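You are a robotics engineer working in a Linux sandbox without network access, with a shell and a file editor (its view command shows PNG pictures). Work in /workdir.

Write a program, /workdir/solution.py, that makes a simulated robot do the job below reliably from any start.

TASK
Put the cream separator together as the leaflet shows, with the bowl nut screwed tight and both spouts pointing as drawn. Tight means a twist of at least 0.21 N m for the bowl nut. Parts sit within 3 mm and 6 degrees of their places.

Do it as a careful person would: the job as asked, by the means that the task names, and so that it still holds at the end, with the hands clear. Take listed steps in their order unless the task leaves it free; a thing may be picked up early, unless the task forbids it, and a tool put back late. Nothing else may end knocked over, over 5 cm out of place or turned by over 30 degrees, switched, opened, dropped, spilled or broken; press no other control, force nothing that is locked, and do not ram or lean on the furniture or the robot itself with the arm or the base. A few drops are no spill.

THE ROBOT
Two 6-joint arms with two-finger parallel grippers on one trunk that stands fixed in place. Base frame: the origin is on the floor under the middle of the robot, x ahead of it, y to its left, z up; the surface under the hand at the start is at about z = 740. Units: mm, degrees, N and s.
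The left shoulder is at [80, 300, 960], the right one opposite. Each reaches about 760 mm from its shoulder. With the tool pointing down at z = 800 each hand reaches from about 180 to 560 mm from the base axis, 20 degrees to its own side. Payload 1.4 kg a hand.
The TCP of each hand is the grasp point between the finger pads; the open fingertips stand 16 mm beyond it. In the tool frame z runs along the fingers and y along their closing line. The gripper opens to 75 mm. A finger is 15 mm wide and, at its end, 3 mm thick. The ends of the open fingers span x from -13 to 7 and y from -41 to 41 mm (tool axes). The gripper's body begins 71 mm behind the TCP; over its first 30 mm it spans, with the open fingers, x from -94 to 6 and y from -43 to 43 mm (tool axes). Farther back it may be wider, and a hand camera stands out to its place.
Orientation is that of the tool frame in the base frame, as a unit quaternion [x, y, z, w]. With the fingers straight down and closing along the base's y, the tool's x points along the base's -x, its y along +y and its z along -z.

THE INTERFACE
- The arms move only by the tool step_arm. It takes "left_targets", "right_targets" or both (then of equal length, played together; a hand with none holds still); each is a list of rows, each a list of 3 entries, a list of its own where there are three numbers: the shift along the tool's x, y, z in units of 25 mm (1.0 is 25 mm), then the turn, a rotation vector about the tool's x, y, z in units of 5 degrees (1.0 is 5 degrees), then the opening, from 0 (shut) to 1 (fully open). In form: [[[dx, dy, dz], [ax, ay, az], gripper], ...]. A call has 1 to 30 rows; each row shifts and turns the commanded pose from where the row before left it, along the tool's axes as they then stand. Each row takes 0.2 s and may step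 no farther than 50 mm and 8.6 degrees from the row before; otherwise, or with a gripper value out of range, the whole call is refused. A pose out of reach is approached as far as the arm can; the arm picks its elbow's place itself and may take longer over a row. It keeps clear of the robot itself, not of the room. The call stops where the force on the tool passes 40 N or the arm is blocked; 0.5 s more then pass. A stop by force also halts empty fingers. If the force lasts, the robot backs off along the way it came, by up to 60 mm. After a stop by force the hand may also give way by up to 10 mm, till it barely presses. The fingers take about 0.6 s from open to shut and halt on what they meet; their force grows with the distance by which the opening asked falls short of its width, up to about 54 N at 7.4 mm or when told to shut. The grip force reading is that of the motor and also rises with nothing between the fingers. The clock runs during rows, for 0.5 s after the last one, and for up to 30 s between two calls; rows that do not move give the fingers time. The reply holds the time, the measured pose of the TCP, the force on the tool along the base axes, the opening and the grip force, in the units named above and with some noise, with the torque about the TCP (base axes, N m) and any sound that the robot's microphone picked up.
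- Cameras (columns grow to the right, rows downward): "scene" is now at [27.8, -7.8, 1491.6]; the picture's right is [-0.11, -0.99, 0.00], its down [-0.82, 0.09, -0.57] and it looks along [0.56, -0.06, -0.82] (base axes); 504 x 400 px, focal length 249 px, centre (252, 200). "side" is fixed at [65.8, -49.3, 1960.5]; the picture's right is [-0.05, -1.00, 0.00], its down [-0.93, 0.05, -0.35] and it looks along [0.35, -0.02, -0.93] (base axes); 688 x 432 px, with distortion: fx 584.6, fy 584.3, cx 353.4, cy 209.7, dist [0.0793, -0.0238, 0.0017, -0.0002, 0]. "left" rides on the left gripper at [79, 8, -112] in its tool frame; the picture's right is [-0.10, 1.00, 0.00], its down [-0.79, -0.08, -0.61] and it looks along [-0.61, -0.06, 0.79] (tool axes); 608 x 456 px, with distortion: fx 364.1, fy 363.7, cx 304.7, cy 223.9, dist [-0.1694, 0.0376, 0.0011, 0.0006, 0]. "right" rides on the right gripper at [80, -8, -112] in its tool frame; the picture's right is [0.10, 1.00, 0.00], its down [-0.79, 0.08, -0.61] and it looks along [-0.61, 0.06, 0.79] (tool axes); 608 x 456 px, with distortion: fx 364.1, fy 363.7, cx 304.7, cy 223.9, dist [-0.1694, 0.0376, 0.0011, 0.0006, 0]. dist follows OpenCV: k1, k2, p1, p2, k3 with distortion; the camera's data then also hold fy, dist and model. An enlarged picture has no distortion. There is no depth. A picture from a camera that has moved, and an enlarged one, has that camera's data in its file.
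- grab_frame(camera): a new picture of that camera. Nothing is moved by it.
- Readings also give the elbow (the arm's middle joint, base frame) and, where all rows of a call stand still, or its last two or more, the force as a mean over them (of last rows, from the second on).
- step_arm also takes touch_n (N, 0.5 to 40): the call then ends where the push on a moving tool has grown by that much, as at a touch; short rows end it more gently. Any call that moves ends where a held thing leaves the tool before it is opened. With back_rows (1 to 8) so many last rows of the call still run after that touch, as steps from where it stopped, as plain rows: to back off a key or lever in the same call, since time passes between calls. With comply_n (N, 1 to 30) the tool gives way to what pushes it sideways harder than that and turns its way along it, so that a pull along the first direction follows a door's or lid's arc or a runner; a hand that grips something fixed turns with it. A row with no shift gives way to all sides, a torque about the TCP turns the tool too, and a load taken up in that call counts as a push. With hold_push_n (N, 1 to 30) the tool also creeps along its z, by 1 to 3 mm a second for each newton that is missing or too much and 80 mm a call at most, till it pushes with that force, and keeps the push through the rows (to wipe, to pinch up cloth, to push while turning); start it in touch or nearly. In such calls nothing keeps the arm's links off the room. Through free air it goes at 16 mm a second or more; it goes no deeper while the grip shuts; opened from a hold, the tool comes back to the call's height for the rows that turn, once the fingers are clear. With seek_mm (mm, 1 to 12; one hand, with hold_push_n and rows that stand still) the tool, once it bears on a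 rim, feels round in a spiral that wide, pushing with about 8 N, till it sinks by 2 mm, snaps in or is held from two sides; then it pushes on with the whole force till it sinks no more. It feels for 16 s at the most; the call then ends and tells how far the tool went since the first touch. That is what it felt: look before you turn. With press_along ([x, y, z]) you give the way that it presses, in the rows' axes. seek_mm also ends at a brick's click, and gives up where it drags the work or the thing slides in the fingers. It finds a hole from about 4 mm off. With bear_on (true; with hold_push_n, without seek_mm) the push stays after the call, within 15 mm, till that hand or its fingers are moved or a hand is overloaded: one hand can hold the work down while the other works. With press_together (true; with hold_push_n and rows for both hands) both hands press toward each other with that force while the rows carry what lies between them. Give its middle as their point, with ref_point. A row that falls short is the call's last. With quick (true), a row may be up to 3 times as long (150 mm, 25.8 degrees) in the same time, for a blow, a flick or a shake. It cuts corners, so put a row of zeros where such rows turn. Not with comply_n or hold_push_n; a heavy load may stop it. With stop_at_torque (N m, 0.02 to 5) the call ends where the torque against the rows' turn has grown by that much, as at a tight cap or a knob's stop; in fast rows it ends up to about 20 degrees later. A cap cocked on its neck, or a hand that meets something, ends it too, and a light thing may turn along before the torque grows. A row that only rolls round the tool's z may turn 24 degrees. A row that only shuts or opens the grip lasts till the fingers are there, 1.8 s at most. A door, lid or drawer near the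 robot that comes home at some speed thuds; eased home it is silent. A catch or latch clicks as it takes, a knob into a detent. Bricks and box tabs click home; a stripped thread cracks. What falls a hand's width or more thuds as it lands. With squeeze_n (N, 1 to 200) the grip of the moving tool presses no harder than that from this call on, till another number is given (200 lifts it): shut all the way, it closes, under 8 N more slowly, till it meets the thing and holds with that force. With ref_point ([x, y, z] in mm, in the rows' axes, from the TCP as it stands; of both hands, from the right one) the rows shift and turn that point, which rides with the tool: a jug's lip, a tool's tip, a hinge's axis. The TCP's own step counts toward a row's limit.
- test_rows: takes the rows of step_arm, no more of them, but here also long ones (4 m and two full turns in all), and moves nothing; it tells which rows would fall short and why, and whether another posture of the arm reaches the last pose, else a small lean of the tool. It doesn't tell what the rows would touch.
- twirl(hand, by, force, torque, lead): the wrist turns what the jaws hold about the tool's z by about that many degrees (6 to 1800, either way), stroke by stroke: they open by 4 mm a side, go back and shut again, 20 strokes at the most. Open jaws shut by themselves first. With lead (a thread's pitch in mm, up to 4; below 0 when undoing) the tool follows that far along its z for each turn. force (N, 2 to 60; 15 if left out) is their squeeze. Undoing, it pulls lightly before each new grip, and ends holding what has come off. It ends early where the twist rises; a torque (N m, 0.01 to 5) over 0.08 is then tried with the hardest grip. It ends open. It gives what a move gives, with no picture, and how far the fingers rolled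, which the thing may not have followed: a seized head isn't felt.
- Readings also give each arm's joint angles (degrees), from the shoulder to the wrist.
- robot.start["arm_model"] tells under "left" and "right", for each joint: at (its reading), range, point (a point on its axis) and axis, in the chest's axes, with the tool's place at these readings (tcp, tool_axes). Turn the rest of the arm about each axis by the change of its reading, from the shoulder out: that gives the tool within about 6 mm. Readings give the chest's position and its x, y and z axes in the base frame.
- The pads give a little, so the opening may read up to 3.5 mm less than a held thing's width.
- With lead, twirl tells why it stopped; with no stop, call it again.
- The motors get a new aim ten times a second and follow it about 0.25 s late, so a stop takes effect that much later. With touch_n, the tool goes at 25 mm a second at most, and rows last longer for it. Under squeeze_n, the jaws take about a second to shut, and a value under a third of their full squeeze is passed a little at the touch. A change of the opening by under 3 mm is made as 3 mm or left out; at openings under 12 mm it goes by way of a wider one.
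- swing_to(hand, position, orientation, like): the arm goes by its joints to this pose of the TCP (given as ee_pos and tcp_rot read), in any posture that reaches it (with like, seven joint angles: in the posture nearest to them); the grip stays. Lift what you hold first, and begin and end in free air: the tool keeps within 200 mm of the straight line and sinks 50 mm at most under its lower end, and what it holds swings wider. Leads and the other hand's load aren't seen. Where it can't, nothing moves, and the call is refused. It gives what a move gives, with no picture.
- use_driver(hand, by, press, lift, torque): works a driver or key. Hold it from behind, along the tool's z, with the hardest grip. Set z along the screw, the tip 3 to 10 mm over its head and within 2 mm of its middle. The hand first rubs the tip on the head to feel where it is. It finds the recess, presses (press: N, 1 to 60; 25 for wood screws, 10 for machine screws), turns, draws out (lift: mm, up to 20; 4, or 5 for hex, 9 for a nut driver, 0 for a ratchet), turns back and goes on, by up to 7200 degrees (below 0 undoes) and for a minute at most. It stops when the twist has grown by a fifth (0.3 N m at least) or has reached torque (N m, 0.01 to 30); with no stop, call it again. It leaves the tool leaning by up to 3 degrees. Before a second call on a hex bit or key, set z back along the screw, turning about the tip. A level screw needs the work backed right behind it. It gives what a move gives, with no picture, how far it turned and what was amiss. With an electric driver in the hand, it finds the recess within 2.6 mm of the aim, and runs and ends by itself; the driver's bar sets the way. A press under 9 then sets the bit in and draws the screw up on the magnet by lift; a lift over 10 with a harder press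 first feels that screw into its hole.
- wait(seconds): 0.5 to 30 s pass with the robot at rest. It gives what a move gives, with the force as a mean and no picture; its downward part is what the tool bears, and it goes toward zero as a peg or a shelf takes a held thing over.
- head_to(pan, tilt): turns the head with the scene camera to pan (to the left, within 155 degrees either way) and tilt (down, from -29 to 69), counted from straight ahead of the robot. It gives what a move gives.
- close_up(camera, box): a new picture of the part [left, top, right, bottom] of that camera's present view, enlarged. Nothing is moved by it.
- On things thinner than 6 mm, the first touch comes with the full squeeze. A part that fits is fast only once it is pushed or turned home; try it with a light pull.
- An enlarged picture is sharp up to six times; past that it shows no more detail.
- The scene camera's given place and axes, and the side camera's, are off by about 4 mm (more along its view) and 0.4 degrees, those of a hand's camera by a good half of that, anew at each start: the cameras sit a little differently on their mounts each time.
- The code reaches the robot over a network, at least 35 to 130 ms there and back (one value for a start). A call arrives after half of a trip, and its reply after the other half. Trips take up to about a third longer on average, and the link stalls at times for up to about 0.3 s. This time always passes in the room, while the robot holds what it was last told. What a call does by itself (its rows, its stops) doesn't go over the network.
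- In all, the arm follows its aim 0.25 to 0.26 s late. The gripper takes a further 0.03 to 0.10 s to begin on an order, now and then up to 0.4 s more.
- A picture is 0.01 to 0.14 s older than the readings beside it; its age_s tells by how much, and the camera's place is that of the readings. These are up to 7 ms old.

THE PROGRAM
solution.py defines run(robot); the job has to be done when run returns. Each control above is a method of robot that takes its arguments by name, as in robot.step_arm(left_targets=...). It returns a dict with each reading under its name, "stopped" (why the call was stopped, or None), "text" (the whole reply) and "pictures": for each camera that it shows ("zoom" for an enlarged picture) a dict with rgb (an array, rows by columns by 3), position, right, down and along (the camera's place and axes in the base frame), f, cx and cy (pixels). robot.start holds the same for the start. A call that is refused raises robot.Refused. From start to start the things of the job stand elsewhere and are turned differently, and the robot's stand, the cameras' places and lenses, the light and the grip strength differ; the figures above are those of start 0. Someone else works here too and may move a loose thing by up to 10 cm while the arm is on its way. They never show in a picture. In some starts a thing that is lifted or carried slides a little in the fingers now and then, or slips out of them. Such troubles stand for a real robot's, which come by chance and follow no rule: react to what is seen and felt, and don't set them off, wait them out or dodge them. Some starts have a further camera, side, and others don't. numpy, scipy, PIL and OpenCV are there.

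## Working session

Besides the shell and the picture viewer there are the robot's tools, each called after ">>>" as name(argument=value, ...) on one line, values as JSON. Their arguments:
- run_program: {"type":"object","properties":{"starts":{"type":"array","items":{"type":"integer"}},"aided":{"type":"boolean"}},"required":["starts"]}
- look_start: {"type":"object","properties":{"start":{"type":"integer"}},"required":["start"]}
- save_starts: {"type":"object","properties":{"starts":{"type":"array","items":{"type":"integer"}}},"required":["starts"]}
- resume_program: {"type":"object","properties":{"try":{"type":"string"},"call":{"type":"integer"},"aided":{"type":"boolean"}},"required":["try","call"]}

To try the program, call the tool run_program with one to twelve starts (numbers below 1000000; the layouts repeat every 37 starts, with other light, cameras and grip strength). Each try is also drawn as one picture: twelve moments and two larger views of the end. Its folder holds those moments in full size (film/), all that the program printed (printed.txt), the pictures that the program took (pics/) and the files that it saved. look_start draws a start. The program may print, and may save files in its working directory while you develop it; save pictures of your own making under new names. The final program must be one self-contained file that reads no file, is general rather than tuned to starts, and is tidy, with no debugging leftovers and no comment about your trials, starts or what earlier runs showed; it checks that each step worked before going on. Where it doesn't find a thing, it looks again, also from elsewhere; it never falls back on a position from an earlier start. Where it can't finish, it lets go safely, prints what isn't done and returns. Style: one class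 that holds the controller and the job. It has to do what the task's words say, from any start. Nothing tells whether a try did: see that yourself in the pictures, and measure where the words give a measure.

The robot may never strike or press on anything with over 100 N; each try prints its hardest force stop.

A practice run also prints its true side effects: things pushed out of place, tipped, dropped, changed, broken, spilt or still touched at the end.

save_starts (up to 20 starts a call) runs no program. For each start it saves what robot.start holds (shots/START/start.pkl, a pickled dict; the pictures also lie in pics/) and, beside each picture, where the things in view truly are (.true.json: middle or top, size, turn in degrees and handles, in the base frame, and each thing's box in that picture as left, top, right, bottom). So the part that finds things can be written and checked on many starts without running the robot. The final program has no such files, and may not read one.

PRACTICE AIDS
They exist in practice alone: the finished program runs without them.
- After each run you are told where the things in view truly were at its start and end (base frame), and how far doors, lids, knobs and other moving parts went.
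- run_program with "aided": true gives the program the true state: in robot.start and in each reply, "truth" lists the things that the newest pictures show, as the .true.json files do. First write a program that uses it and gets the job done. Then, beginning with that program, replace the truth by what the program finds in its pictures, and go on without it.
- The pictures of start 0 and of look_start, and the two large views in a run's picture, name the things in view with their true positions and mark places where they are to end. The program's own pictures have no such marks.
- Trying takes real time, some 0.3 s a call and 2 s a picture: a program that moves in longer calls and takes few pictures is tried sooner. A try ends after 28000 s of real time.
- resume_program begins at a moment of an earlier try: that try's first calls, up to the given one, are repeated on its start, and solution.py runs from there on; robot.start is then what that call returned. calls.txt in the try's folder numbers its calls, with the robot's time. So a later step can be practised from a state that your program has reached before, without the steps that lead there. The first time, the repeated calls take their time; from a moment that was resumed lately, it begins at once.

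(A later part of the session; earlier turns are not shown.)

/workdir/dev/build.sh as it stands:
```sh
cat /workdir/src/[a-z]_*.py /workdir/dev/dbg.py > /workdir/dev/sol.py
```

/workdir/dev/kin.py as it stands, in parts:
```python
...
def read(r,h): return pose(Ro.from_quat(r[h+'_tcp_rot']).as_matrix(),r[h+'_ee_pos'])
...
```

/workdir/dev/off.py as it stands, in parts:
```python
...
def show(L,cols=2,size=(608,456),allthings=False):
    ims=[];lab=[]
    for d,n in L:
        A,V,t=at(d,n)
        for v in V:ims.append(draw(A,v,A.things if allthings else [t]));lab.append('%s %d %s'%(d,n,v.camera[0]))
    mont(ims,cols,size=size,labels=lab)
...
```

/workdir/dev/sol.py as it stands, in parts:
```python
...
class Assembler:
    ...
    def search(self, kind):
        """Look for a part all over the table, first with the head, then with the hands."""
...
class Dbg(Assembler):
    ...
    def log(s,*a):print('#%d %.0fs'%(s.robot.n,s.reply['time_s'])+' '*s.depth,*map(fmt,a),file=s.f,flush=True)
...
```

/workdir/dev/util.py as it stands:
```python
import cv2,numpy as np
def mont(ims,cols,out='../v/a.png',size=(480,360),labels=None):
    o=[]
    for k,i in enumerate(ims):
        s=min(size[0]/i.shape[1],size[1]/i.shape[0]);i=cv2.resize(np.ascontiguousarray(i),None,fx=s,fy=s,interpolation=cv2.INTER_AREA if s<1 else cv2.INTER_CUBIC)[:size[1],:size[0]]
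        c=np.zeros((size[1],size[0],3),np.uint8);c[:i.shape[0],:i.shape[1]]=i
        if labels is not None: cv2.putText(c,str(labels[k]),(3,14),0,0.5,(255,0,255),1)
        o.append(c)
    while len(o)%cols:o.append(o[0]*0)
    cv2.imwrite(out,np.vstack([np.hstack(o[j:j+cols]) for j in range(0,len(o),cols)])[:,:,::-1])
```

```bash
cd /workdir/dev; cat mk.sh dbg.py r2.py r3.py off.py ed.py cups.py
```

```text
cd /workdir/dev; (cat ../src/[a-z]_*.py dbg.py; echo "RES=None;UPTO=99"; echo "$2"; cat $1) > ../solution.py; python -m pyflakes ../solution.py 2>/dev/null | head


import pickle,time,traceback,glob,io,os,weakref
np.set_printoptions(precision=1,suppress=True,linewidth=200)
class Pic(np.ndarray):pass
class Prox:
    def __init__(s,r,n=0):s.r=r;s.n=n;s.start=r.start;s.Refused=r.Refused
    def __getattr__(s,k):
        def f(**a):
            try:o=getattr(s.r,k)(**a)
            finally:s.n+=1
            for c,l in o.get('pictures',{}).items():l['n']=s.n+1;l['cam']=c;l['truth']=o.get('truth')
            return o
        return f
class Pk(pickle.Pickler):
    def persistent_id(s,o):
        if isinstance(o,np.ndarray) and o.dtype==np.uint8 and o.ndim==3:return ('rgb',o.shape)
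        if isinstance(o,Record) and hasattr(o,'hulls'):return ('form',[k for k in SHAPES if SHAPES[k] is o][0])
class Up(pickle.Unpickler):
    def persistent_load(s,p):return np.broadcast_to(np.uint8(0),p[1]) if p[0]=='rgb' else SHAPES[p[1]]
def snaps(d):
    f=open(d+'/snap.pkl','rb');o=[]
    while True:
        try:o.append(pickle.load(f))
        except Exception:return o
def thaw(A,b):
    d=Up(io.BytesIO(b)).load();A.__dict__.update(d[0]);A.cache={};return d[1]
def fmt(x):
    if isinstance(x,Record):
        if hasattr(x,'kind'):return x.kind
        if hasattr(x,'tilt'):return '%s t%d s%d h%d y%.0f c%.1f%s%s'%(x.hand[0],x.tilt,x.side,x.heading,x.yaw,x.cost,' cr'*x.cramped,' relay'*(x.spot is not None))
        if hasattr(x,'lens'):return 'pic%s'%x.lens.get('n')
    if isinstance(x,np.ndarray) and x.shape==(4,4):return str(x[:3,3])
    if isinstance(x,float):return '%.2f'%x
    return str(x)
class Dbg(Assembler):
    def __init__(s,robot,n=0):
        s.f=open('log.txt','w');s.sf=open('snap.pkl','wb');s.depth=0;super().__init__(Prox(robot,n))
    def log(s,*a):print('#%d %.0fs'%(s.robot.n,s.reply['time_s'])+' '*s.depth,*map(fmt,a),file=s.f,flush=True)
    def snap(s,tag,*extra):
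        d={k:v for k,v in s.__dict__.items() if k not in('robot','f','sf','cache','depth')};b=io.BytesIO();Pk(b).dump((d,extra));pickle.dump((s.robot.n,tag,b.getvalue()),s.sf);s.sf.flush()
    def rel(s,t):
        w=s.where(t);return '%s lean %s'%(w[:3,3]-spot(s.base),np.degrees(w[:2,2]))
    def ft(s,h):return 'F%s T%s o%.1f'%(np.array(s.reply[h+'_ft_force']),s.reply[h+'_ft_torque'],s.reply[h+'_opening'])
    def close_view(s,*a):
        v=super().close_view(*a)
        pickle.dump((s.robot.n,v.lens.get('truth'),[t.kind for t in s.things if t.hand]),open('truth.pkl','ab'));v.lens['truth']=None
        return v
    was=None
    def track(s,views,t,*a,**k):
        s.snap('pre',[Record(**dict(v.__dict__,marks=[])) for v in views],t,a,k);s.was=s.where(t);return super().track(views,t,*a,**k)
    def shown(s,*a):
        s.sc=super().shown(*a);return s.sc
    def confirm(s,views,t,lm=()):
        try:return super().confirm(views,t,lm)
        finally:
            d=s.where(t);w=d if s.was is None else s.was;s.was=None
            s.log('  see',t,views[-1],' '.join('%.2f'%x for x in s.sc),s.rel(t),*([] if w is d else ['d',(d-w)[:3,3],'%.0f'%norm(rotvec(d@inv(w)))]),*(['amiss %.1f'%s.amiss(t)] if t.kind in POINTED else []))
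            s.snap('fit',[Record(**dict(v.__dict__,marks=[])) for v in views],t)
    def look_at_stack(s,t):
        a=[s.tool(h) for h in HANDS];r=super().look_at_stack(t);c=s.seat(t.kind)
        s.log('  stack',*[apply(s.tool(h)@inv(x),c)-c for h,x in zip(HANDS,a)],*['%s %s%s'%(x.kind[:2],(spot(x)-spot(s.base))[:2],' %.1f'%s.amiss(x) if x.kind in POINTED else '') for x in s.stack[1:] if HANDLING[x.kind].play]);return r
    def settle(s,h,g,p,*a,**k):
        n=s.robot.n
        try:return super().settle(h,g,p,*a,**k)
        finally:s.log('  settle',s.robot.n-n,apply(g,p)-apply(s.tool(h),p),rotvec(g@inv(s.tool(h))))
    def trace(s,h,tools,**k):
        try:return super().trace(h,tools,**k)
        finally:
            if s.inside in('lower',):s.log('  at',s.rel(s.held(h)) if s.held(h) else '%.1f'%bearing(s.tool(h)[:,1]),s.ft(h))
    inside=None
    def send(s,h,path,**k):
        a=s.arms[h];b=(a.command,a.angles,a.play)
        try:return super().send(h,path,**k)
        finally:
            pickle.dump((s.robot.n,s.inside,h,*b,np.array(path),a.angles,s.reply[h+'_ft_force'],s.reply[h+'_ft_torque'],s.reply[h+'_opening'],bool(s.held(h))),open('send.pkl','ab'))
            x=[l for l in s.reply['text'].split('\n') if not l.startswith(('time_s','left','right','chest','head','stopped')) and 'so far' not in l]
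            if x:s.log('TEXT',x)
            if s.inside=='press_home':s.log('  push',s.rel(s.held(h)) if s.held(h) else '',s.ft(h))
def spy(name):
    def f(s,*a,**k):
        if name=='install':s.snap('install',*a)
        quiet=name in('work_fingers','sweep','plan','accept')
        if not quiet:s.log(name,*a)
        s.depth+=1;o=s.inside;s.inside=name;r='EXC'
        try:r=getattr(Assembler,name)(s,*a,**k);return r
        except Exception as e:
            if not hasattr(e,'seen'):e.seen=1;s.log('!!',name,repr(e)[:200])
            raise
        finally:
            s.depth-=1;s.inside=o
            if quiet:s.log(name,*a,'->',r,*([s.ft(a[0])] if name=='sweep' else []))
            elif r is not None and not isinstance(r,str):s.log(name,'->',r)
    setattr(Dbg,name,f)
for n in 'install grip press_home put_on set_aside align lower let_go accept screw_down tighten search recover work_fingers sweep plan aim'.split():
    if hasattr(Assembler,n):spy(n)
def resume(robot,d,n):
    A=Dbg(robot,n);thaw(A,[b for m,t,b in snaps('/workdir/runs/'+d) if m==n][-1]);return A
def run(robot):
    A=resume(robot,*RES) if RES else Dbg(robot)
    try:
        if not RES:A.survey();A.log('missing',A.missing(),spot(A.base),bearing(placed(A.base)[:,0]))
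        for k in PARTS[len(A.stack)-1:UPTO]:
            if k=='disc' and 'FORCES' in globals():HANDLING[k].force=FORCES[(len(A.stack)+int(spot(A.base)[0]*10))%len(FORCES)]
            A.install(k)
        A.clear_hands();A.snap('parked')
        if UPTO>30:A.check_spouts()
        A.close_view('scene',A.seat('plug')+30*UP,40)
    except Exception:A.log(traceback.format_exc())
    A.snap('end');print('fitted',len(A.stack)-1)
def run(robot):
    A=Dbg(robot);h='right';arm=A.arms[h];out={}
    A.travel(h,A.solve(h,slanted((430,-330,980),20,30)))
    def rec(tag,path):
        A.send(h,path);out.setdefault(tag,[]).append((A.reply['time_s'],arm.command.copy(),arm.angles.copy()))
    E=np.eye(6)
    d=np.array([.1,0.1,.1,-.1,.1,.1])
    for i in range(50):rec('slow',[arm.command+d])
    for i in range(50):rec('slow',[arm.command-d])
    for i in range(12):
        rec('step',[arm.command+5*d*(1 if i<7 else -1)])
        for k in range(2):rec('step',[arm.command])
    rng=np.random.default_rng(1);c0=arm.command.copy()
    for amp,n,hold in ((0,2,1),(2,6,1),(3.5,8,1),(2,6,2),(3.5,8,2),(5,14,1),(3,14,2)):
        for i in range(16):
            g=c0+rng.uniform(-1.5,1.5,6)
            rec('dither %s %s %s'%(amp,n,hold),[g]+[g+amp*STICTION*(-1)**k*(1-k/n) for k in range(n) for _ in range(hold)]+[g])
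    pickle.dump(out,open('out.pkl','wb'))
import os,pickle,time,glob
os.system('sh /workdir/dev/build.sh')
from sol import *
from util import mont
np.set_printoptions(precision=2,suppress=True,linewidth=200)
TRUTH=pickle.load(open('/workdir/dev/truth.pkl','rb'))
NAMES={'bowl bottom':'bottom','rubber ring':'ring','distributor cone':'cone','cone disc':'disc','necked disc':'neck','bowl hood':'hood','milk spout':'milk','cream spout':'cream','float chamber':'chamber','float':'float','bowl nut':'nut','tank stopper':'plug','supply tank':'tank'}
def foot(t):
    c=np.array(t['centre'],float);c[2]=t['foot_top_z'][0]
    if 'spout' in t['name']:c-=33*rot(t['yaw']*UP)[:,0]
    return c
def fake(s):return Assembler(Record(start=pickle.load(open('/workdir/shots/%d/start.pkl'%(s%37),'rb'))))
def draw(A,view,things=None,k=1,marks=False,box=None):
    im=view.lens['rgb'];o=np.zeros(2)
    if box is not None:
        box=np.maximum(np.array(box).astype(int),0);im=im[box[1]:box[3],box[0]:box[2]];o=box[:2]
    im=cv2.resize(im,None,fx=k,fy=k,interpolation=cv2.INTER_CUBIC);C=A.camera_frame(view)[0]
    ms=view.marks if marks else [A.edges_of(view,C,t,450) for t in (A.things if things is None else things)]
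    for m in ms:
        if not m:continue
        P=project(view.lens,apply(A.seen_from(view,C,m.thing),m.points))
        for i,p in enumerate(P):cv2.circle(im,tuple((((p-o+.5)*k-.5)*16).astype(int).tolist()),14,(0,255,0) if not hasattr(m,'hits') or m.hits[i] else (255,0,255),-1,cv2.LINE_AA,4)
    return im
def crop(A,view,t,size=300,**k):
    C=A.camera_frame(view)[0];X=apply(A.seen_from(view,C,t),t.form.middle);p=project(view.lens,X);r=t.form.bound*1.1*view.lens['f']/X[2]
    return draw(A,view,k.pop('things',[t]),size/2/r,box=np.r_[p-r,p+r],**k)
def fingers(A):return [g for h in HANDS for g in A.arms[h].grip[:2]]
def poserr(A,s):
    P=[(spot(t)[:2],min((foot(x)[:2] for x in TRUTH[s%37] if NAMES[x['name']]==t.kind),key=lambda x:norm(x-spot(t)[:2]))) for t in A.things if t.kind in [NAMES[x['name']] for x in TRUTH[0]]]
    a,b=(np.array(P)@[1,1j]).T;k=np.polyfit(b-450,a-b,1);r=a-b-np.polyval(k,b-450)
    return 'shift %.1f %.1f scale %.2f%% rot %.2f rms %.2f max %.2f'%(k[1].real,k[1].imag,100*k[0].real,57.3*k[0].imag,abs(r).std()+abs(r).mean()*0+np.sqrt((abs(r)**2).mean())*0,abs(r).max())
_S={}
def RD(d):return '/workdir/runs/%03d_start%d'%d if isinstance(d,tuple) else '/workdir/runs/'+d
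_J={}
def pic(d,l):
    import json
    if d not in _J:_J[d]=[(f,json.load(open(f))) for f in sorted(glob.glob(RD(d)+'/pics/*.json')) if 'true' not in f]
    e,f=min((abs(j['f']-l['f'])+abs(j['cx']-l['cx'])+abs(j['cy']-l['cy'])+norm(np.array(j['position'])-l['position']),f) for f,j in _J[d])
    assert e<1,e
    l['rgb']=cv2.imread(f[:-4]+'png')[:,:,::-1].copy()
def at(d,n,tag='fit'):
    "state at picture n"
    if d not in _S:_S[d]=snaps(RD(d))
    A=Assembler.__new__(Assembler);x=thaw(A,[b for m,t,b in _S[d] if m==n-(tag in('fit','pre')) and t==tag][-1])
    if tag in('fit','pre'):
        for v in x[0]:pic(d,v.lens)
    return (A,*x)
def show(L,cols=2,size=(608,456),allthings=False):
    ims=[];lab=[]
    for d,n in L:
        A,V,t=at(d,n)
        for v in V:ims.append(draw(A,v,A.things if allthings else [t]));lab.append('%s %d %s'%(d,n,v.camera[0]))
    mont(ims,cols,size=size,labels=lab)
def loads(f):
    f=open(f,'rb');o=[]
    while True:
        try:o.append(pickle.load(f))
        except Exception:return o
def sends(d,lo=0,hi=1e9,pr=True):
    f=open(RD(d)+'/send.pkl','rb');o=[]
    while True:
        try:o.append(pickle.load(f))
        except Exception:break
    g=lambda v,k=1:' '.join('%.*f'%(k,x) for x in v)
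    for n,ins,h,c0,a0,pl,path,a1,F,T,op,held in o:
        if pr and lo<=n<=hi:print(n,ins[:3],len(path),'dc',g(path[-1]-c0),'| res',g(path[-1]-a1),'| p',g(apply(forward(h,a1),(2,0,10))),'| F',g(F,0))
    return o
def tru(v,name):return [(t['centre'],t['foot_top_z']) for t in v.lens['truth'] if t['name']==name]
def sub(f,*pairs):
    f='/workdir/src/'+f+'.py';s=open(f).read()
    for a,b in zip(pairs[::2],pairs[1::2]):
        if isinstance(a,tuple):
            i=s.index(a[0]);j=s.index(a[1],i+1) if a[1] else len(s);s=s[:i]+b+s[j:]
        else:
            assert s.count(a)==1,(s.count(a),a);s=s.replace(a,b)
    open(f,'w').write(s)
from off import *
import sys,re
def track(d,names=('milk spout','cream spout','float chamber','float','milk tank')):
    A=Assembler.__new__(Assembler);last={};o=[];thaw(A,snaps(RD(d))[0][2])
    ax=np.array([round(spot(A.base)[0]/50)*50,round((spot(A.base)[1]-30)/50)*50+30])
    ev=[(int(l.split()[0][1:]),' '.join(l.split()[2:4])) for l in open(RD(d)+'/log.txt') if re.match(r'#\d+ \d+s +(grip|align|lower|let_go|press_home|centre|aim)',l)]
    for m,tr,held in loads(RD(d)+'/truth.pkl'):
        ch=[]
        for t in tr or []:
            if t['name'] in names:
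                f=foot(t);p=np.r_[f[:2]-ax,t['yaw']*('spout' in t['name'])];k=t['name'].split()[0 if 'spout' in t['name'] else -1]
                if norm(p[:2])<10 and k not in held and norm(p-last.get(k,99))>.7:last[k]=p;ch.append('%s %s'%(k[:2],','.join('%.0f'%x for x in (p if p[2] else p[:2]))))
        if ch:o.append('#%d %s: '%(m,[e for n,e in ev if n<m][-1].replace(' right','').replace(' left',''))+'; '.join(ch))
    print(d,' | '.join(o))
for s in eval(sys.argv[2]):track((int(sys.argv[1]),s))
```

```bash
cd /workdir; cut -c1-210 runs/024_start25/log.txt | head -120; cat runs/024_start25/printed.txt | head -20
```

```text
#60 134s missing [] [497.6  29.4 740. ] -0.09
#60 134s install bottom
#60 134s  plan bottom -> r t40 s0 h20 y50 c1.8
#60 134s  grip bottom r t40 s0 h20 y50 c1.8
#62 150s     see bottom pic63 0.02 [ 130.5 -100.2    0. ] lean [ 0. -0.] d [-0.5  1.7  0. ] 0
#62 150s   !! grip RuntimeError('it is not where it was expected')
#62 150s  recover bottom
#63 151s   work_fingers right 42 -> 41.90
#64 152s  search bottom
#74 157s  plan bottom -> r t35 s0 h20 y40 c1.6
#74 157s  grip bottom r t35 s0 h20 y40 c1.6
#76 163s     see bottom pic77 0.51 [  83.2 -132.3    0.1] lean [ 0. -0.] d [0.2 0.1 0.1] 0
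#78 166s     settle 1 [-1.  -0.5  0.4] [0.1 0.3 0.2]
#80 168s     settle 1 [ 0.4 -0.6 -0.6] [-0.2  0.2 -0.1]
#82 170s   work_fingers right 0 200 -> 13.10
#84 172s     see bottom pic85 0.54 [  73.6 -135.6   12.4] lean [2.6 1.1] d [0.2 0.3 0.9] 1
#84 172s  put_on bottom r t35 s0 h20 y40 c1.6
#85 177s   align bottom r t35 s0 h20 y40 c1.6 126
#88 178s      stack [ 0.1  0.1 -0.1] [-0.1 -0.4 -0.4]
#88 178s      see bottom pic89 0.55 0.58 [  2.9  -1.3 124.8] lean [-0.7 -0.8] d [ 0.2  0.6 -0.2] 1
#94 184s      settle 6 [ 0.1 -0.8 -1.4] [-0.  -0.1 -0.3]
#94 184s   lower bottom [497.6  29.4 845.7]
#95 185s      at [  0.1   0.8 125.1] lean [ 0.1 -0.1] F[ 1.   0.1 -0.9] T[-0.02, -0.05, 0.0] o13.1
#96 186s      at [ -0.6  -0.3 118.8] lean [0.1 0.1] F[ 3.7  2.2 -0.6] T[0.03, 0.05, 0.03] o13.1
#97 186s      at [ -1.1  -0.7 117. ] lean [0.2 0.2] F[-1.2 -0.5 -0.6] T[0.0, -0.01, -0.01] o13.1
#98 187s      at [  0.3   0.1 115.3] lean [-0.1 -0. ] F[0.5 0.3 0. ] T[-0.03, 0.01, 0.02] o13.1
#99 188s      at [ -0.3   0.3 112.3] lean [-0.  -0.2] F[-0.8 -1.4  4.3] T[-0.07, 0.05, 0.04] o13.1
#100 189s      at [ -0.4   0.5 112. ] lean [-0.  -0.2] F[-1.5 -1.3  2.6] T[-0.09, 0.08, -0.01] o13.1
#101 190s      at [ -0.2   0.4 112.2] lean [ 0.1 -0.5] F[0.5 0.1 2.6] T[-0.05, 0.1, 0.02] o13.1
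#102 190s      at [ -0.    0.3 112.4] lean [-0.  -0.1] F[ 0.4 -1.2  3.5] T[-0.04, 0.13, 0.03] o13.1
#103 191s      at [  0.3   0.3 112.1] lean [-0.2 -0.1] F[-0.4 -0.5  4.7] T[-0.11, 0.11, 0.07] o13.1
#104 192s      at [  0.1  -0.  111.7] lean [-0.3  0.2] F[-2.  -0.6 -0.4] T[0.0, 0.05, 0.06] o13.1
#105 193s      at [  0.5   0.1 111.4] lean [-0.4 -0.1] F[-3.3 -2.4  1.7] T[0.01, 0.07, 0.05] o13.1
#106 194s      at [  1.3  -0.3 106.5] lean [-0.1  0.1] F[-0.8  0.  -1.1] T[0.02, 0.01, 0.06] o13.1
#107 194s      at [  0.8   0.1 106. ] lean [-0.3 -0.1] F[-2.1 -2.9  1.2] T[0.0, 0.04, 0.05] o13.1
#108 195s   lower -> True
#108 195s   let_go bottom
#109 196s    work_fingers right 42 -> 41.90
#113 200s     stack [-0.  -0.1  0. ] [0.1 0.6 0.3]
#113 200s     see bottom pic114 0.55 0.53 [  0.2   0.2 106.3] lean [-0.1  0.1]
#113 200s  accept bottom -> True
#113 200s install ring
#113 200s  plan ring -> r t45 s-1 h70 y-40 c9.6
#113 200s  grip ring r t45 s-1 h70 y-40 c9.6
#115 206s     see ring pic116 0.86 [   9.8 -256.9    9.2] lean [0. 0.] d [0.3 2.3 0.2] 0
#118 209s     settle 2 [-0.2 -0.4  1.5] [-0.2 -0.1  0.2]
#121 212s     settle 2 [-0.4 -0.1 -0.1] [0.1 0.4 0. ]
#123 214s   work_fingers right 0 10 -> 5.40
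#125 216s     see ring pic126 0.65 [   8.9 -256.    32.7] lean [ 1.9 -0.5] d [ 0.9  0.9 -0.3] 1
#125 216s  put_on ring r t45 s-1 h70 y-40 c9.6
#126 221s   align ring r t45 s-1 h70 y-40 c9.6 192
#128 221s      stack [-0.1 -0.1 -0.2] [-0.7  0.9 -0.2]
#128 221s      see ring pic129 0.64 0.50 [  0.2  -1.2 207.8] lean [-0.2  0.4] d [-1.4 -0.7  0. ] 1
#130 224s      settle 1 [ 0.4  0.5 -0.7] [ 0.2 -0.  -0.1]
#130 224s   align ring r t45 s-1 h70 y-40 c9.6 130
#133 227s      stack [-0.  -0.1 -0.2] [ 0.4 -1.4 -0.3]
#133 227s      see ring pic134 0.64 0.46 [ -0.   -2.8 130.3] lean [-0.6 -0.2] d [ 0.4 -0.6  0.3] 0
#138 232s      settle 5 [-0.3 -0.3 -0.5] [-0.  -0.1  0.3]
#138 232s   lower ring [497.6  29.4 859.5]
#139 233s      at [ -0.4   0.2 128.6] lean [ 0.1 -0.1] F[-0.2  0.   0.1] T[0.02, 0.01, -0.03] o5.4
#140 234s      at [ -0.5   0.2 124.8] lean [ 0.2 -0. ] F[ 0.  -0.8  1.3] T[0.0, 0.02, -0.02] o5.4
#141 235s      at [  0.5   0.7 123.5] lean [-0.  -0.2] F[0.3 0.3 1.1] T[-0.05, 0.04, -0.03] o5.4
#142 235s      at [  1.4   1.6 122.8] lean [-0.5 -0.5] F[0.2 0.8 0.9] T[-0.03, 0.03, -0.01] o5.4
#143 236s      at [  1.2   1.9 120.8] lean [-0.7 -0.5] F[ 1.7 -0.2  1.5] T[0.04, 0.03, 0.04] o5.4
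#144 237s   lower -> True
#144 237s   let_go ring
#146 239s    work_fingers right 15 -> 12.50
#150 242s     stack [0.1 0.  0.1] [-0.1 -0.2 -0.1]
#150 242s     see ring pic151 0.05 0.22 [ -2.5   1.6 139.2] lean [-0.8 -0.3]
#150 242s  accept ring -> False
#150 242s  plan ring -> r t45 s1 h30 y-40 c5.3
#150 242s  grip ring r t45 s1 h30 y-40 c5.3
#153 247s     stack [-0.  0.  0.] [-1.   0.8 -0.6]
#153 247s     see ring pic154 0.03 0.18 [  2.6  -2.9 149. ] lean [-0.1  0.7]
#153 247s   !! grip RuntimeError('it is not where it was expected')
#153 247s  recover ring
#154 248s   work_fingers right 15 -> 13.80
#155 250s  search ring
#167 255s     stack [-0. -0.  0.] [-0.2  0.9  1. ]
#167 255s     see ring pic168 0.09 0.15 [ -3.6  -3.5 145.1] lean [ 0.5 -0.4]
#170 267s  plan ring -> r t45 s-1 h0 y30 c4.1
#170 267s  grip ring r t45 s-1 h0 y30 c4.1
#172 272s     see ring pic173 0.20 [ -84.2 -452.7    9.3] lean [ 0. -0.] d [25.4 23.4  0.3] 0
#172 272s   !! grip RuntimeError('it is not where it was expected')
#172 272s  recover ring
#173 273s   work_fingers right 15 -> 14.10
#174 274s  search ring
#186 278s     stack [ 0. -0.  0.] [-1.   0.4 -0.4]
#186 278s     see ring pic187 0.08 0.13 [ -3.9  -2.7 146.8] lean [ 0.8 -0.2]
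#189 291s  plan ring -> r t45 s-1 h0 y30 c4.1
#189 291s  grip ring r t45 s-1 h0 y30 c4.1
#191 296s     see ring pic192 0.25 [ -86.6 -452.9    9.1] lean [ 0. -0.] d [22.4 23.9  0.1] 0
#191 296s   !! grip RuntimeError('it has been moved')
#191 296s  recover ring
#192 297s   work_fingers right 15 -> 14.10
#193 298s  plan ring -> r t45 s-1 h10 y20 c8.0
#193 298s  grip ring r t45 s-1 h10 y20 c8.0
#195 301s     see ring pic196 0.34 [ -67.9 -439.     9.2] lean [-0. -0.] d [18.7 13.9  0. ] 0
#195 301s   !! grip RuntimeError('it has been moved')
#195 301s  recover ring
#196 302s   work_fingers right 15 -> 14.10
#197 303s  plan ring -> r t45 s1 h-90 y130 c7.3
#197 303s  grip ring r t45 s1 h-90 y130 c7.3
#199 310s     see ring pic200 0.17 [ -91.8 -427.9    9.1] lean [-0. -0.] d [-23.9  11.1  -0. ] 0
#199 310s   !! grip RuntimeError('it is not where it was expected')
#199 310s  recover ring
#200 311s   work_fingers right 15 -> 14.40
#201 312s  search ring
#213 318s     stack [-0. -0.  0.] [ 0.7 -0.1  0.4]
#213 318s     see ring pic214 0.07 0.09 [ -2.8  -2.3 147.2] lean [-1.5  1. ]
#216 332s  plan ring -> r t45 s-1 h0 y30 c4.1
#216 332s  grip ring r t45 s-1 h0 y30 c4.1
#218 336s     see ring pic219 0.16 [ -83.1 -458.     9.2] lean [ 0. -0.] d [25.  19.3  0.2] 0
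#218 336s   !! grip RuntimeError('it is not where it was expected')
#218 336s  recover ring
#219 337s   work_fingers right 15 -> 14.40
#220 339s  search ring
#232 342s     stack [ 0. -0.  0.] [-0.5  0.4 -0. ]
#232 342s     see ring pic233 0.08 0.12 [ -3.3  -2.5 146.6] lean [-0.1  0.5]
#241 370s  plan ring -> r t40 s1 h0 y40 c5.0
fitted 1
```

```bash
cd /workdir; ls runs/024_start25 | head -20; ls runs/024_start25/film | head -30; ls runs | tail -12
```

```text
calls.txt
film
film.png
log.txt
pics
printed.txt
send.pkl
snap.pkl
solution.py
truth.pkl
00_0s.png
01_38s.png
02_68s.png
03_100s.png
04_131s.png
05_177s.png
06_207s.png
07_255s.png
08_312s.png
09_364s.png
10_426s.png
11_497s.png
021_start9
022_start14
022_start9
023_start14
024_start20
024_start21
024_start22
024_start23
024_start25
024_start26
024_start3
024_start7
```

```bash
cd /workdir/dev; cat > t.py <<'E'
from off import *
show([((24,25),134),((24,25),151),((24,25),154)],2,(608,456))
E
python t.py
```

```text
(no output)
```

View /workdir/v/a.png

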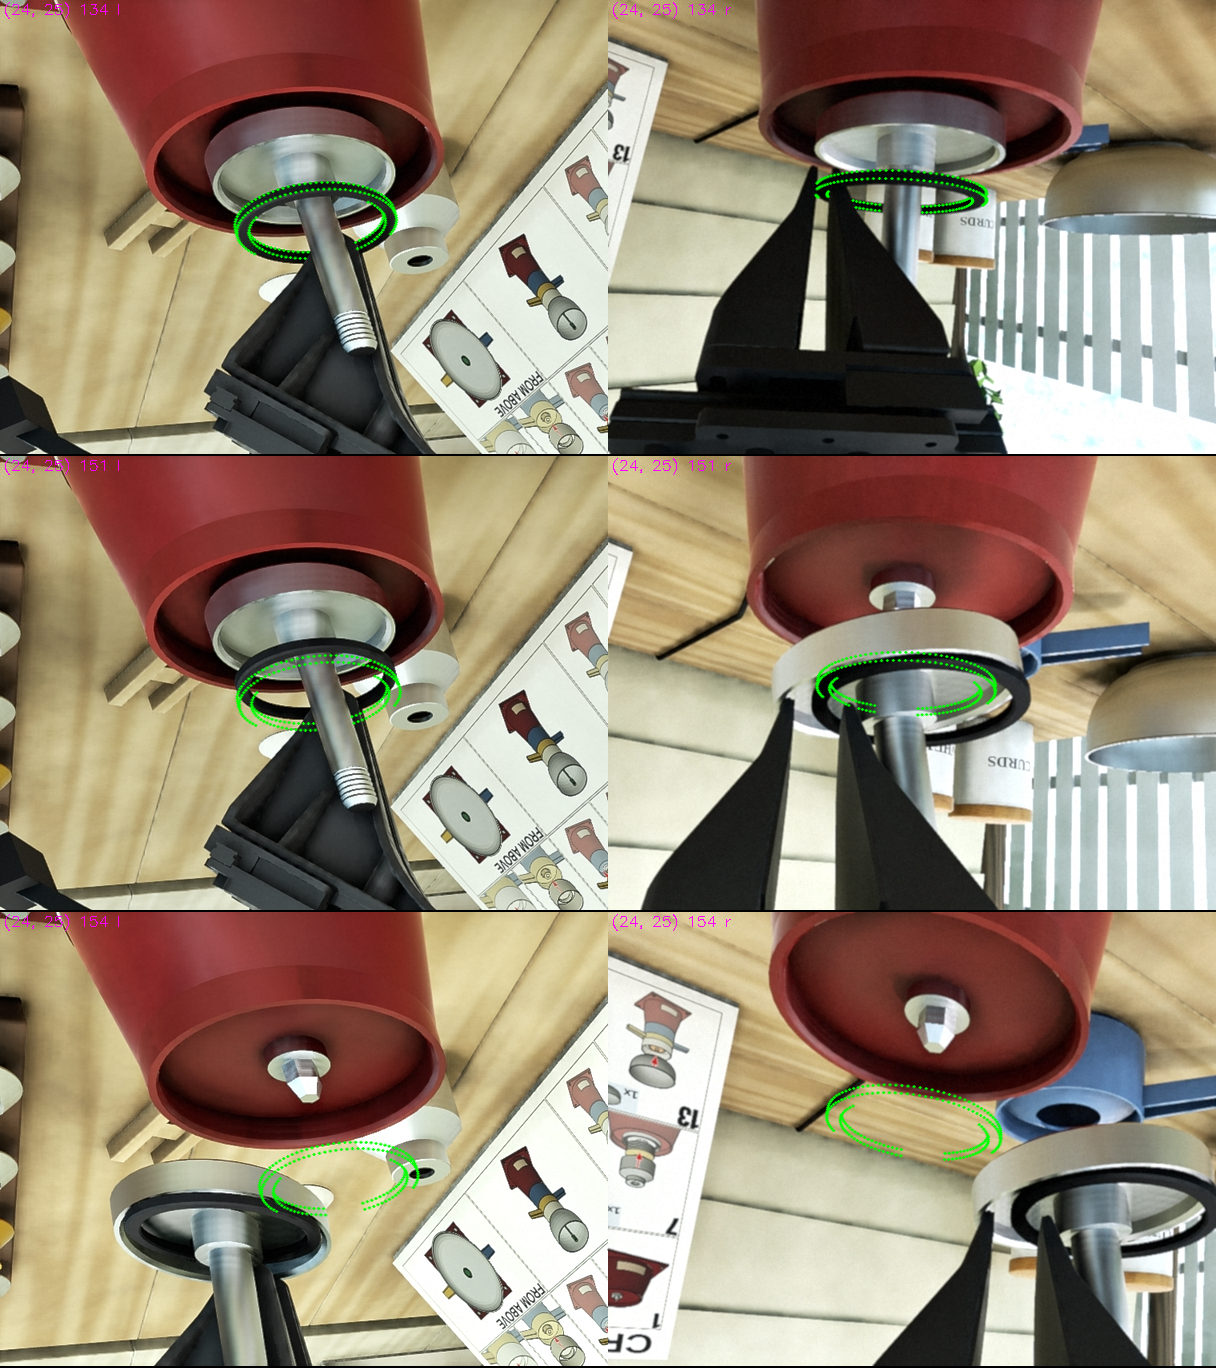

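View /workdir/runs/024_start25/film.png

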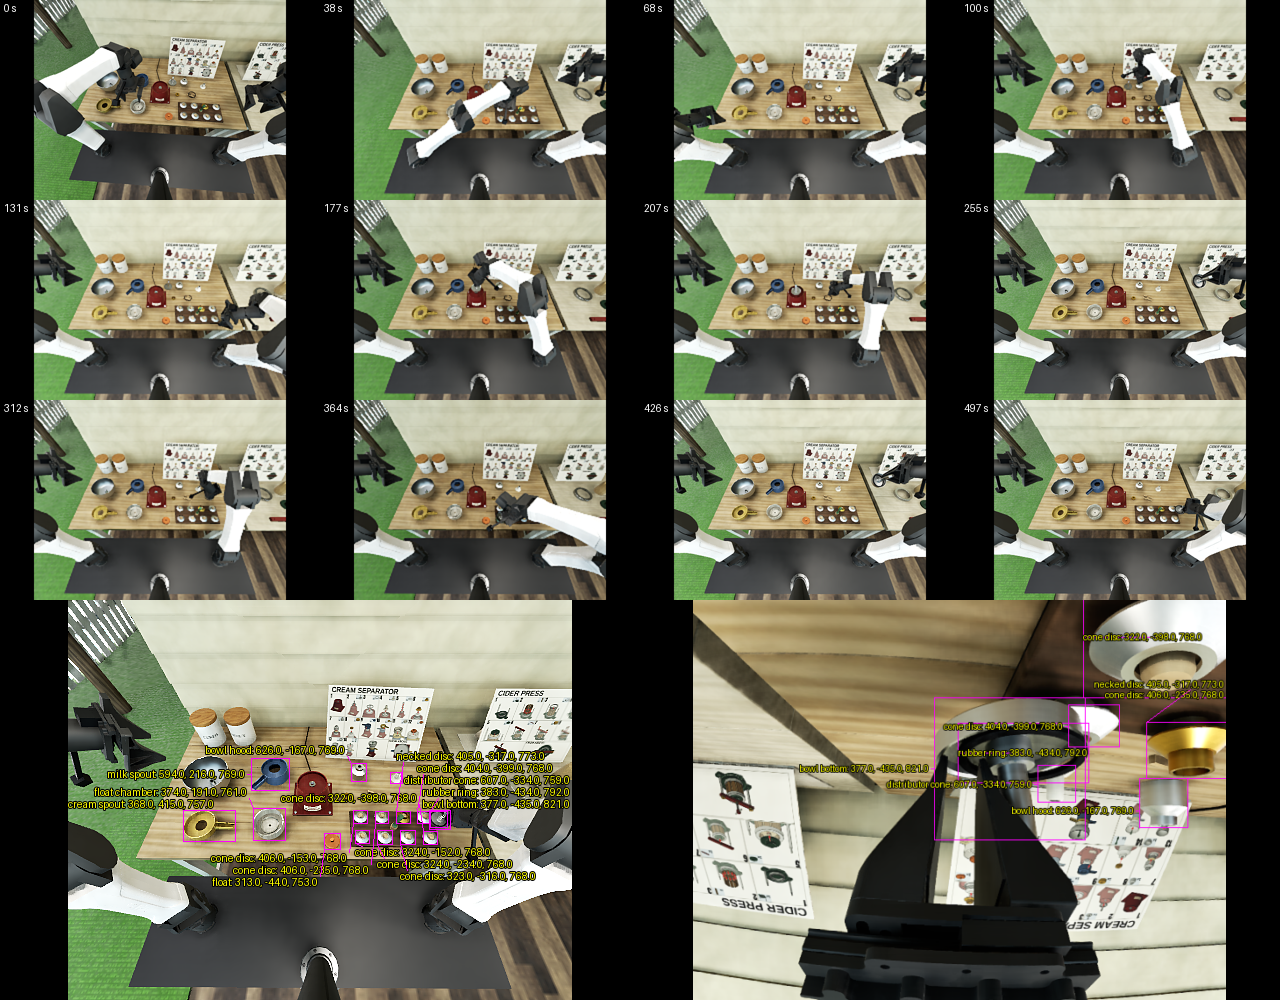

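```bash
cd /workdir; grep -n '!!' runs/024_start{3,7,20,21,22,23,26}/log.txt | cut -c1-170; echo; awk '/^#20[0-9] |^#21[0-9] |^#22[0-9] |^#23[0-5] /' runs/024_start3/log.txt | cut -c1-170
```

```text
runs/024_start3/log.txt:128:#215 343s   !! grip RuntimeError('the fingers missed it')
runs/024_start3/log.txt:141:#226 358s   !! grip RuntimeError('the fingers missed it')
runs/024_start3/log.txt:284:#389 558s    !! align RuntimeError('a pose is out of reach')
runs/024_start3/log.txt:444:#565 774s   !! put_on RuntimeError('stopped in row 10 (right hand): the held thing left the tool; the commanded pose is now the measured one')
runs/024_start3/log.txt:453:#598 834s   !! grip RuntimeError('it is not where it was expected')
runs/024_start3/log.txt:462:#631 895s   !! grip RuntimeError('it is not where it was expected')
runs/024_start3/log.txt:468:#675 982s   !! plan RuntimeError('there is no way to grip it')
runs/024_start3/log.txt:471:#675 982s   !! plan RuntimeError('there is no way to grip it')
runs/024_start3/log.txt:474:#675 982s   !! plan RuntimeError('there is no way to grip it')
runs/024_start3/log.txt:477:#675 982s   !! plan RuntimeError('there is no way to grip it')
runs/024_start3/log.txt:480:#675 982s   !! plan RuntimeError('there is no way to grip it')
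runs/024_start3/log.txt:483:#675 982s   !! plan RuntimeError('there is no way to grip it')
runs/024_start3/log.txt:486:#675 982s   !! plan RuntimeError('there is no way to grip it')
runs/024_start3/log.txt:489:#675 982s   !! plan RuntimeError('there is no way to grip it')
runs/024_start3/log.txt:492:#675 982s   !! plan RuntimeError('there is no way to grip it')
runs/024_start3/log.txt:494:#675 982s  !! install RuntimeError('hood: there is no way to grip it')
runs/024_start20/log.txt:337:#469 638s   !! grip RuntimeError('stopped in row 3 (right hand): the held thing left the tool; the commanded pose is now the measured one')
runs/024_start22/log.txt:61:#131 250s    !! work_fingers RuntimeError('stopped in row 1 (right hand): the held thing left the tool; the commanded pose is now the measured
runs/024_start23/log.txt:105:#196 322s    !! align RuntimeError('it is not where it was expected')
runs/024_start23/log.txt:126:#229 358s    !! align RuntimeError('stopped in row 3 (right hand): the held thing left the tool; the commanded pose is now the measured one')
runs/024_start23/log.txt:899:#1201 1501s    !! press_home RuntimeError('stopped in row 5 (left hand): the arm was blocked; the commanded pose is now the measured one')
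runs/024_start23/log.txt:920:#1224 1531s    !! press_home RuntimeError('stopped in row 5 (right hand): the arm was blocked; the commanded pose is now the measured one')
runs/024_start26/log.txt:11:#80 183s   !! put_on RuntimeError('stopped in row 5 (right hand): the held thing left the tool; the commanded pose is now the measured one')
runs/024_start26/log.txt:348:#500 676s   !! grip RuntimeError('it has been moved')

#200 326s    work_fingers right 15 -> 15.40
#204 329s     stack [-0. -0. -0.] [2.5 4.4 3.4]
#204 329s     see ring pic205 0.04 0.32 [ -2.8  -0.8 140.4] lean [ 2.6 -1. ]
#204 329s  accept ring -> False
#204 329s  plan ring -> r t20 s-1 h-10 y55 c5.5
#204 329s  grip ring r t20 s-1 h-10 y55 c5.5
#207 334s     stack [0. 0. 0.] [0.7 0.2 0.6]
#207 334s     see ring pic208 0.07 0.28 [ -3.4   1.4 143. ] lean [ 1.1 -1.5]
#209 337s     settle 1 [ 0.1 -0.7  1.2] [-0.   0.1  0. ]
#214 342s     settle 4 [-0.1  0.7  1.2] [ 0.  0. -0.]
#215 343s   work_fingers right 0 10 -> 0.00
#215 343s   !! grip RuntimeError('the fingers missed it')
#215 343s  recover ring
#216 344s   work_fingers right 15 -> 14.90
#219 346s     stack [0. 0. 0.] [-0.4 -0.5 -0.4]
#219 346s     see ring pic220 0.02 0.22 [ -0.2   0.2 131.8] lean [0.9 0.3]
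#219 346s  accept ring -> False
#219 346s  plan ring -> r t25 s1 h0 y75 c6.6
#219 346s  grip ring r t25 s1 h0 y75 c6.6
#222 352s     stack [0. 0. 0.] [-0.   0.7  0.2]
#222 352s     see ring pic223 0.02 0.20 [ -1.3   3.3 132.8] lean [-0.2  0.3]
#224 355s     settle 1 [-0.1 -0.5 -0.9] [-0.1  0.3 -0.3]
#225 357s     settle 0 [-0.  -0.4 -0.5] [-0.1  0.3 -0.2]
#226 358s   work_fingers right 0 10 -> 0.00
#226 358s   !! grip RuntimeError('the fingers missed it')
#226 358s  recover ring
#227 359s   work_fingers right 15 -> 14.90
#230 360s     stack [-0.   0.1 -0.2] [-0.3 -0.6 -0.4]
#230 360s     see ring pic231 0.57 0.77 [  0.6   0.4 110.5] lean [ 0.  -0.4]
#230 360s  accept ring -> True
#230 360s install cone
#230 360s  plan cone -> r t25 s0 h-20 y40 c0.5
#230 360s  grip cone r t25 s0 h-20 y40 c0.5
#232 368s     see cone pic233 0.61 [  84.7 -318.4   -0. ] lean [ 0. -0.] d [ 0.9  1.3 -0. ] 0
#233 371s     settle 0 [1.1 0.7 1.6] [ 0.1 -0.3 -0.1]
```

```bash
cd /workdir/dev; cat > t.py <<'E'
import re,glob
from collections import defaultdict
R=defaultdict(list)
for f in sorted(glob.glob('/workdir/runs/024*/log.txt')):
    L=open(f).read().split('\n');cur=None
    for i,l in enumerate(L):
        m=re.search(r' grip disc (\w) t(-?\d+)',l)
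        if m:cur=dict(s=f[19:26],t=m[2],d=[])
        if ' grip ' in l and not m:cur=None
        if cur is None:continue
        m=re.search(r'work_fingers \w+ 0 (\d+) -> (\S+)',l)
        if m:cur['o']=m[2];R[m[1]].append(cur)
        m=re.search(r'see disc .* d \[(.*)\] (\d+)',l)
        if m and 'o' in cur:cur['d'].append(m[1].split()[2]+'/'+m[2])
        if '!!' in l:cur['d'].append('!!')
        if 'let_go' in l:cur=None
for k in R:print(k,' | '.join('t%s %s %s'%(c['t'],c['o'][:4],' '.join(c['d'])) for c in R[k]))
E
python t.py
```

```text
30 t20 51.0 -0.3/0 -0.4/0 0.1/0 | t40 50.3 0.2/0 -0.8/1 -0./1 -0.1/0 -0./1 | t20 50.3 -0.4/0 -0.3/0 0.1/0 | t20 49.9 0.2/0 -0.6/0 0.2/0 | t20 50.6 -0.3/0 -0.6/0 -0./0 | t20 50.8 -0.8/1 -0.8/0 0.3/0 | t45 50.9 -1./2 0./1 0.1/0 | t20 50.8 -0.8/0 -1./0 0./0 | t30 50.3 -0.1/1 -0.8/0 0.1/1 | t30 50.4 0.7/0 -1.3/0 0./0 | t25 50.9 -1./1 -1./0 0./0 | t25 50.2 -0.7/0 -1.2/4 -0.2/0 0.2/0 | t25 50.9 0.2/3 -0.8/0 0./1 | t25 50.2 0.2/1 -0.3/1 -0.1/0 | t25 50.2 -0.1/1 -5.4/22 !! -0.7/33 1.2/6 1.5/4 0.3/1 | t20 50.9 -0.1/1 -0.4/1 0.5/1 | t15 50.8 -0.3/0 -0.5/0 0./0 | t15 50.8 -0.6/0 -0.3/0 0.2/0
10 t15 51.3 -0.4/2 -0.5/0 0.1/0 | t10 50.7 -0.4/2 -0.5/0 0.4/0 | t20 50.4 -0.1/0 -5.2/1 0./0 | t15 50.2 -0.5/0 -0.5/0 0.3/0 | t20 50.9 -0.2/0 -0.7/0 0.3/0 | t20 51.0 -0.9/0 -0.8/1 -0./0 | t15 51.1 -0.9/1 -1.2/1 0.3/0 | t30 51.1 0.1/0 -0.8/0 -0.1/0 | t30 50.8 0.3/1 -1.2/0 0.1/1 | t30 51.1 -0.2/0 -0.5/0 0.1/0 | t20 51.3 -0.7/0 -0.4/1 -0.6/0 | t30 51.3 -0.5/1 -0.9/0 0./1 | t20 51.1 -0.2/1 -0.4/0 0.1/0 | t30 50.9 0.4/1 -0.8/1 0.5/1 | t20 51.1 -0.1/0 -0.3/0 0.3/0 | t45 51.1 -0.4/15 -0.5/1 0.2/0
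18 t20 50.0 -0.1/0 -0.6/0 0.3/0 | t15 50.3 -0.5/0 -0.4/0 0.2/0 | t20 51.1 -0.2/0 -0.5/0 -0./0 | t15 50.8 -0.1/0 -1./0 0.3/0 | t20 51.0 -0.7/0 -1./1 0.2/0 | t15 50.2 -1.2/0 -0.6/1 0.3/0 | t25 50.3 -0.5/1 -0.4/1 -0.4/0 | t30 50.1 0.6/4 -0.7/0 0./0 | t25 51.3 -0.4/1 -0.9/1 0.1/0 | t35 50.9 -0./0 -0.5/1 0.1/1 | t25 51.1 -0.1/1 -0.3/1 0.3/0 | t20 50.9 -0.1/0 -0.2/0 0.2/0 | t20 50.8 -0.1/0 -0.3/0 0.2/0 | t20 50.0 -0.4/0 -0.5/0 0.2/0 | t30 50.8 0.1/0 -0.4/0 0.2/0
```

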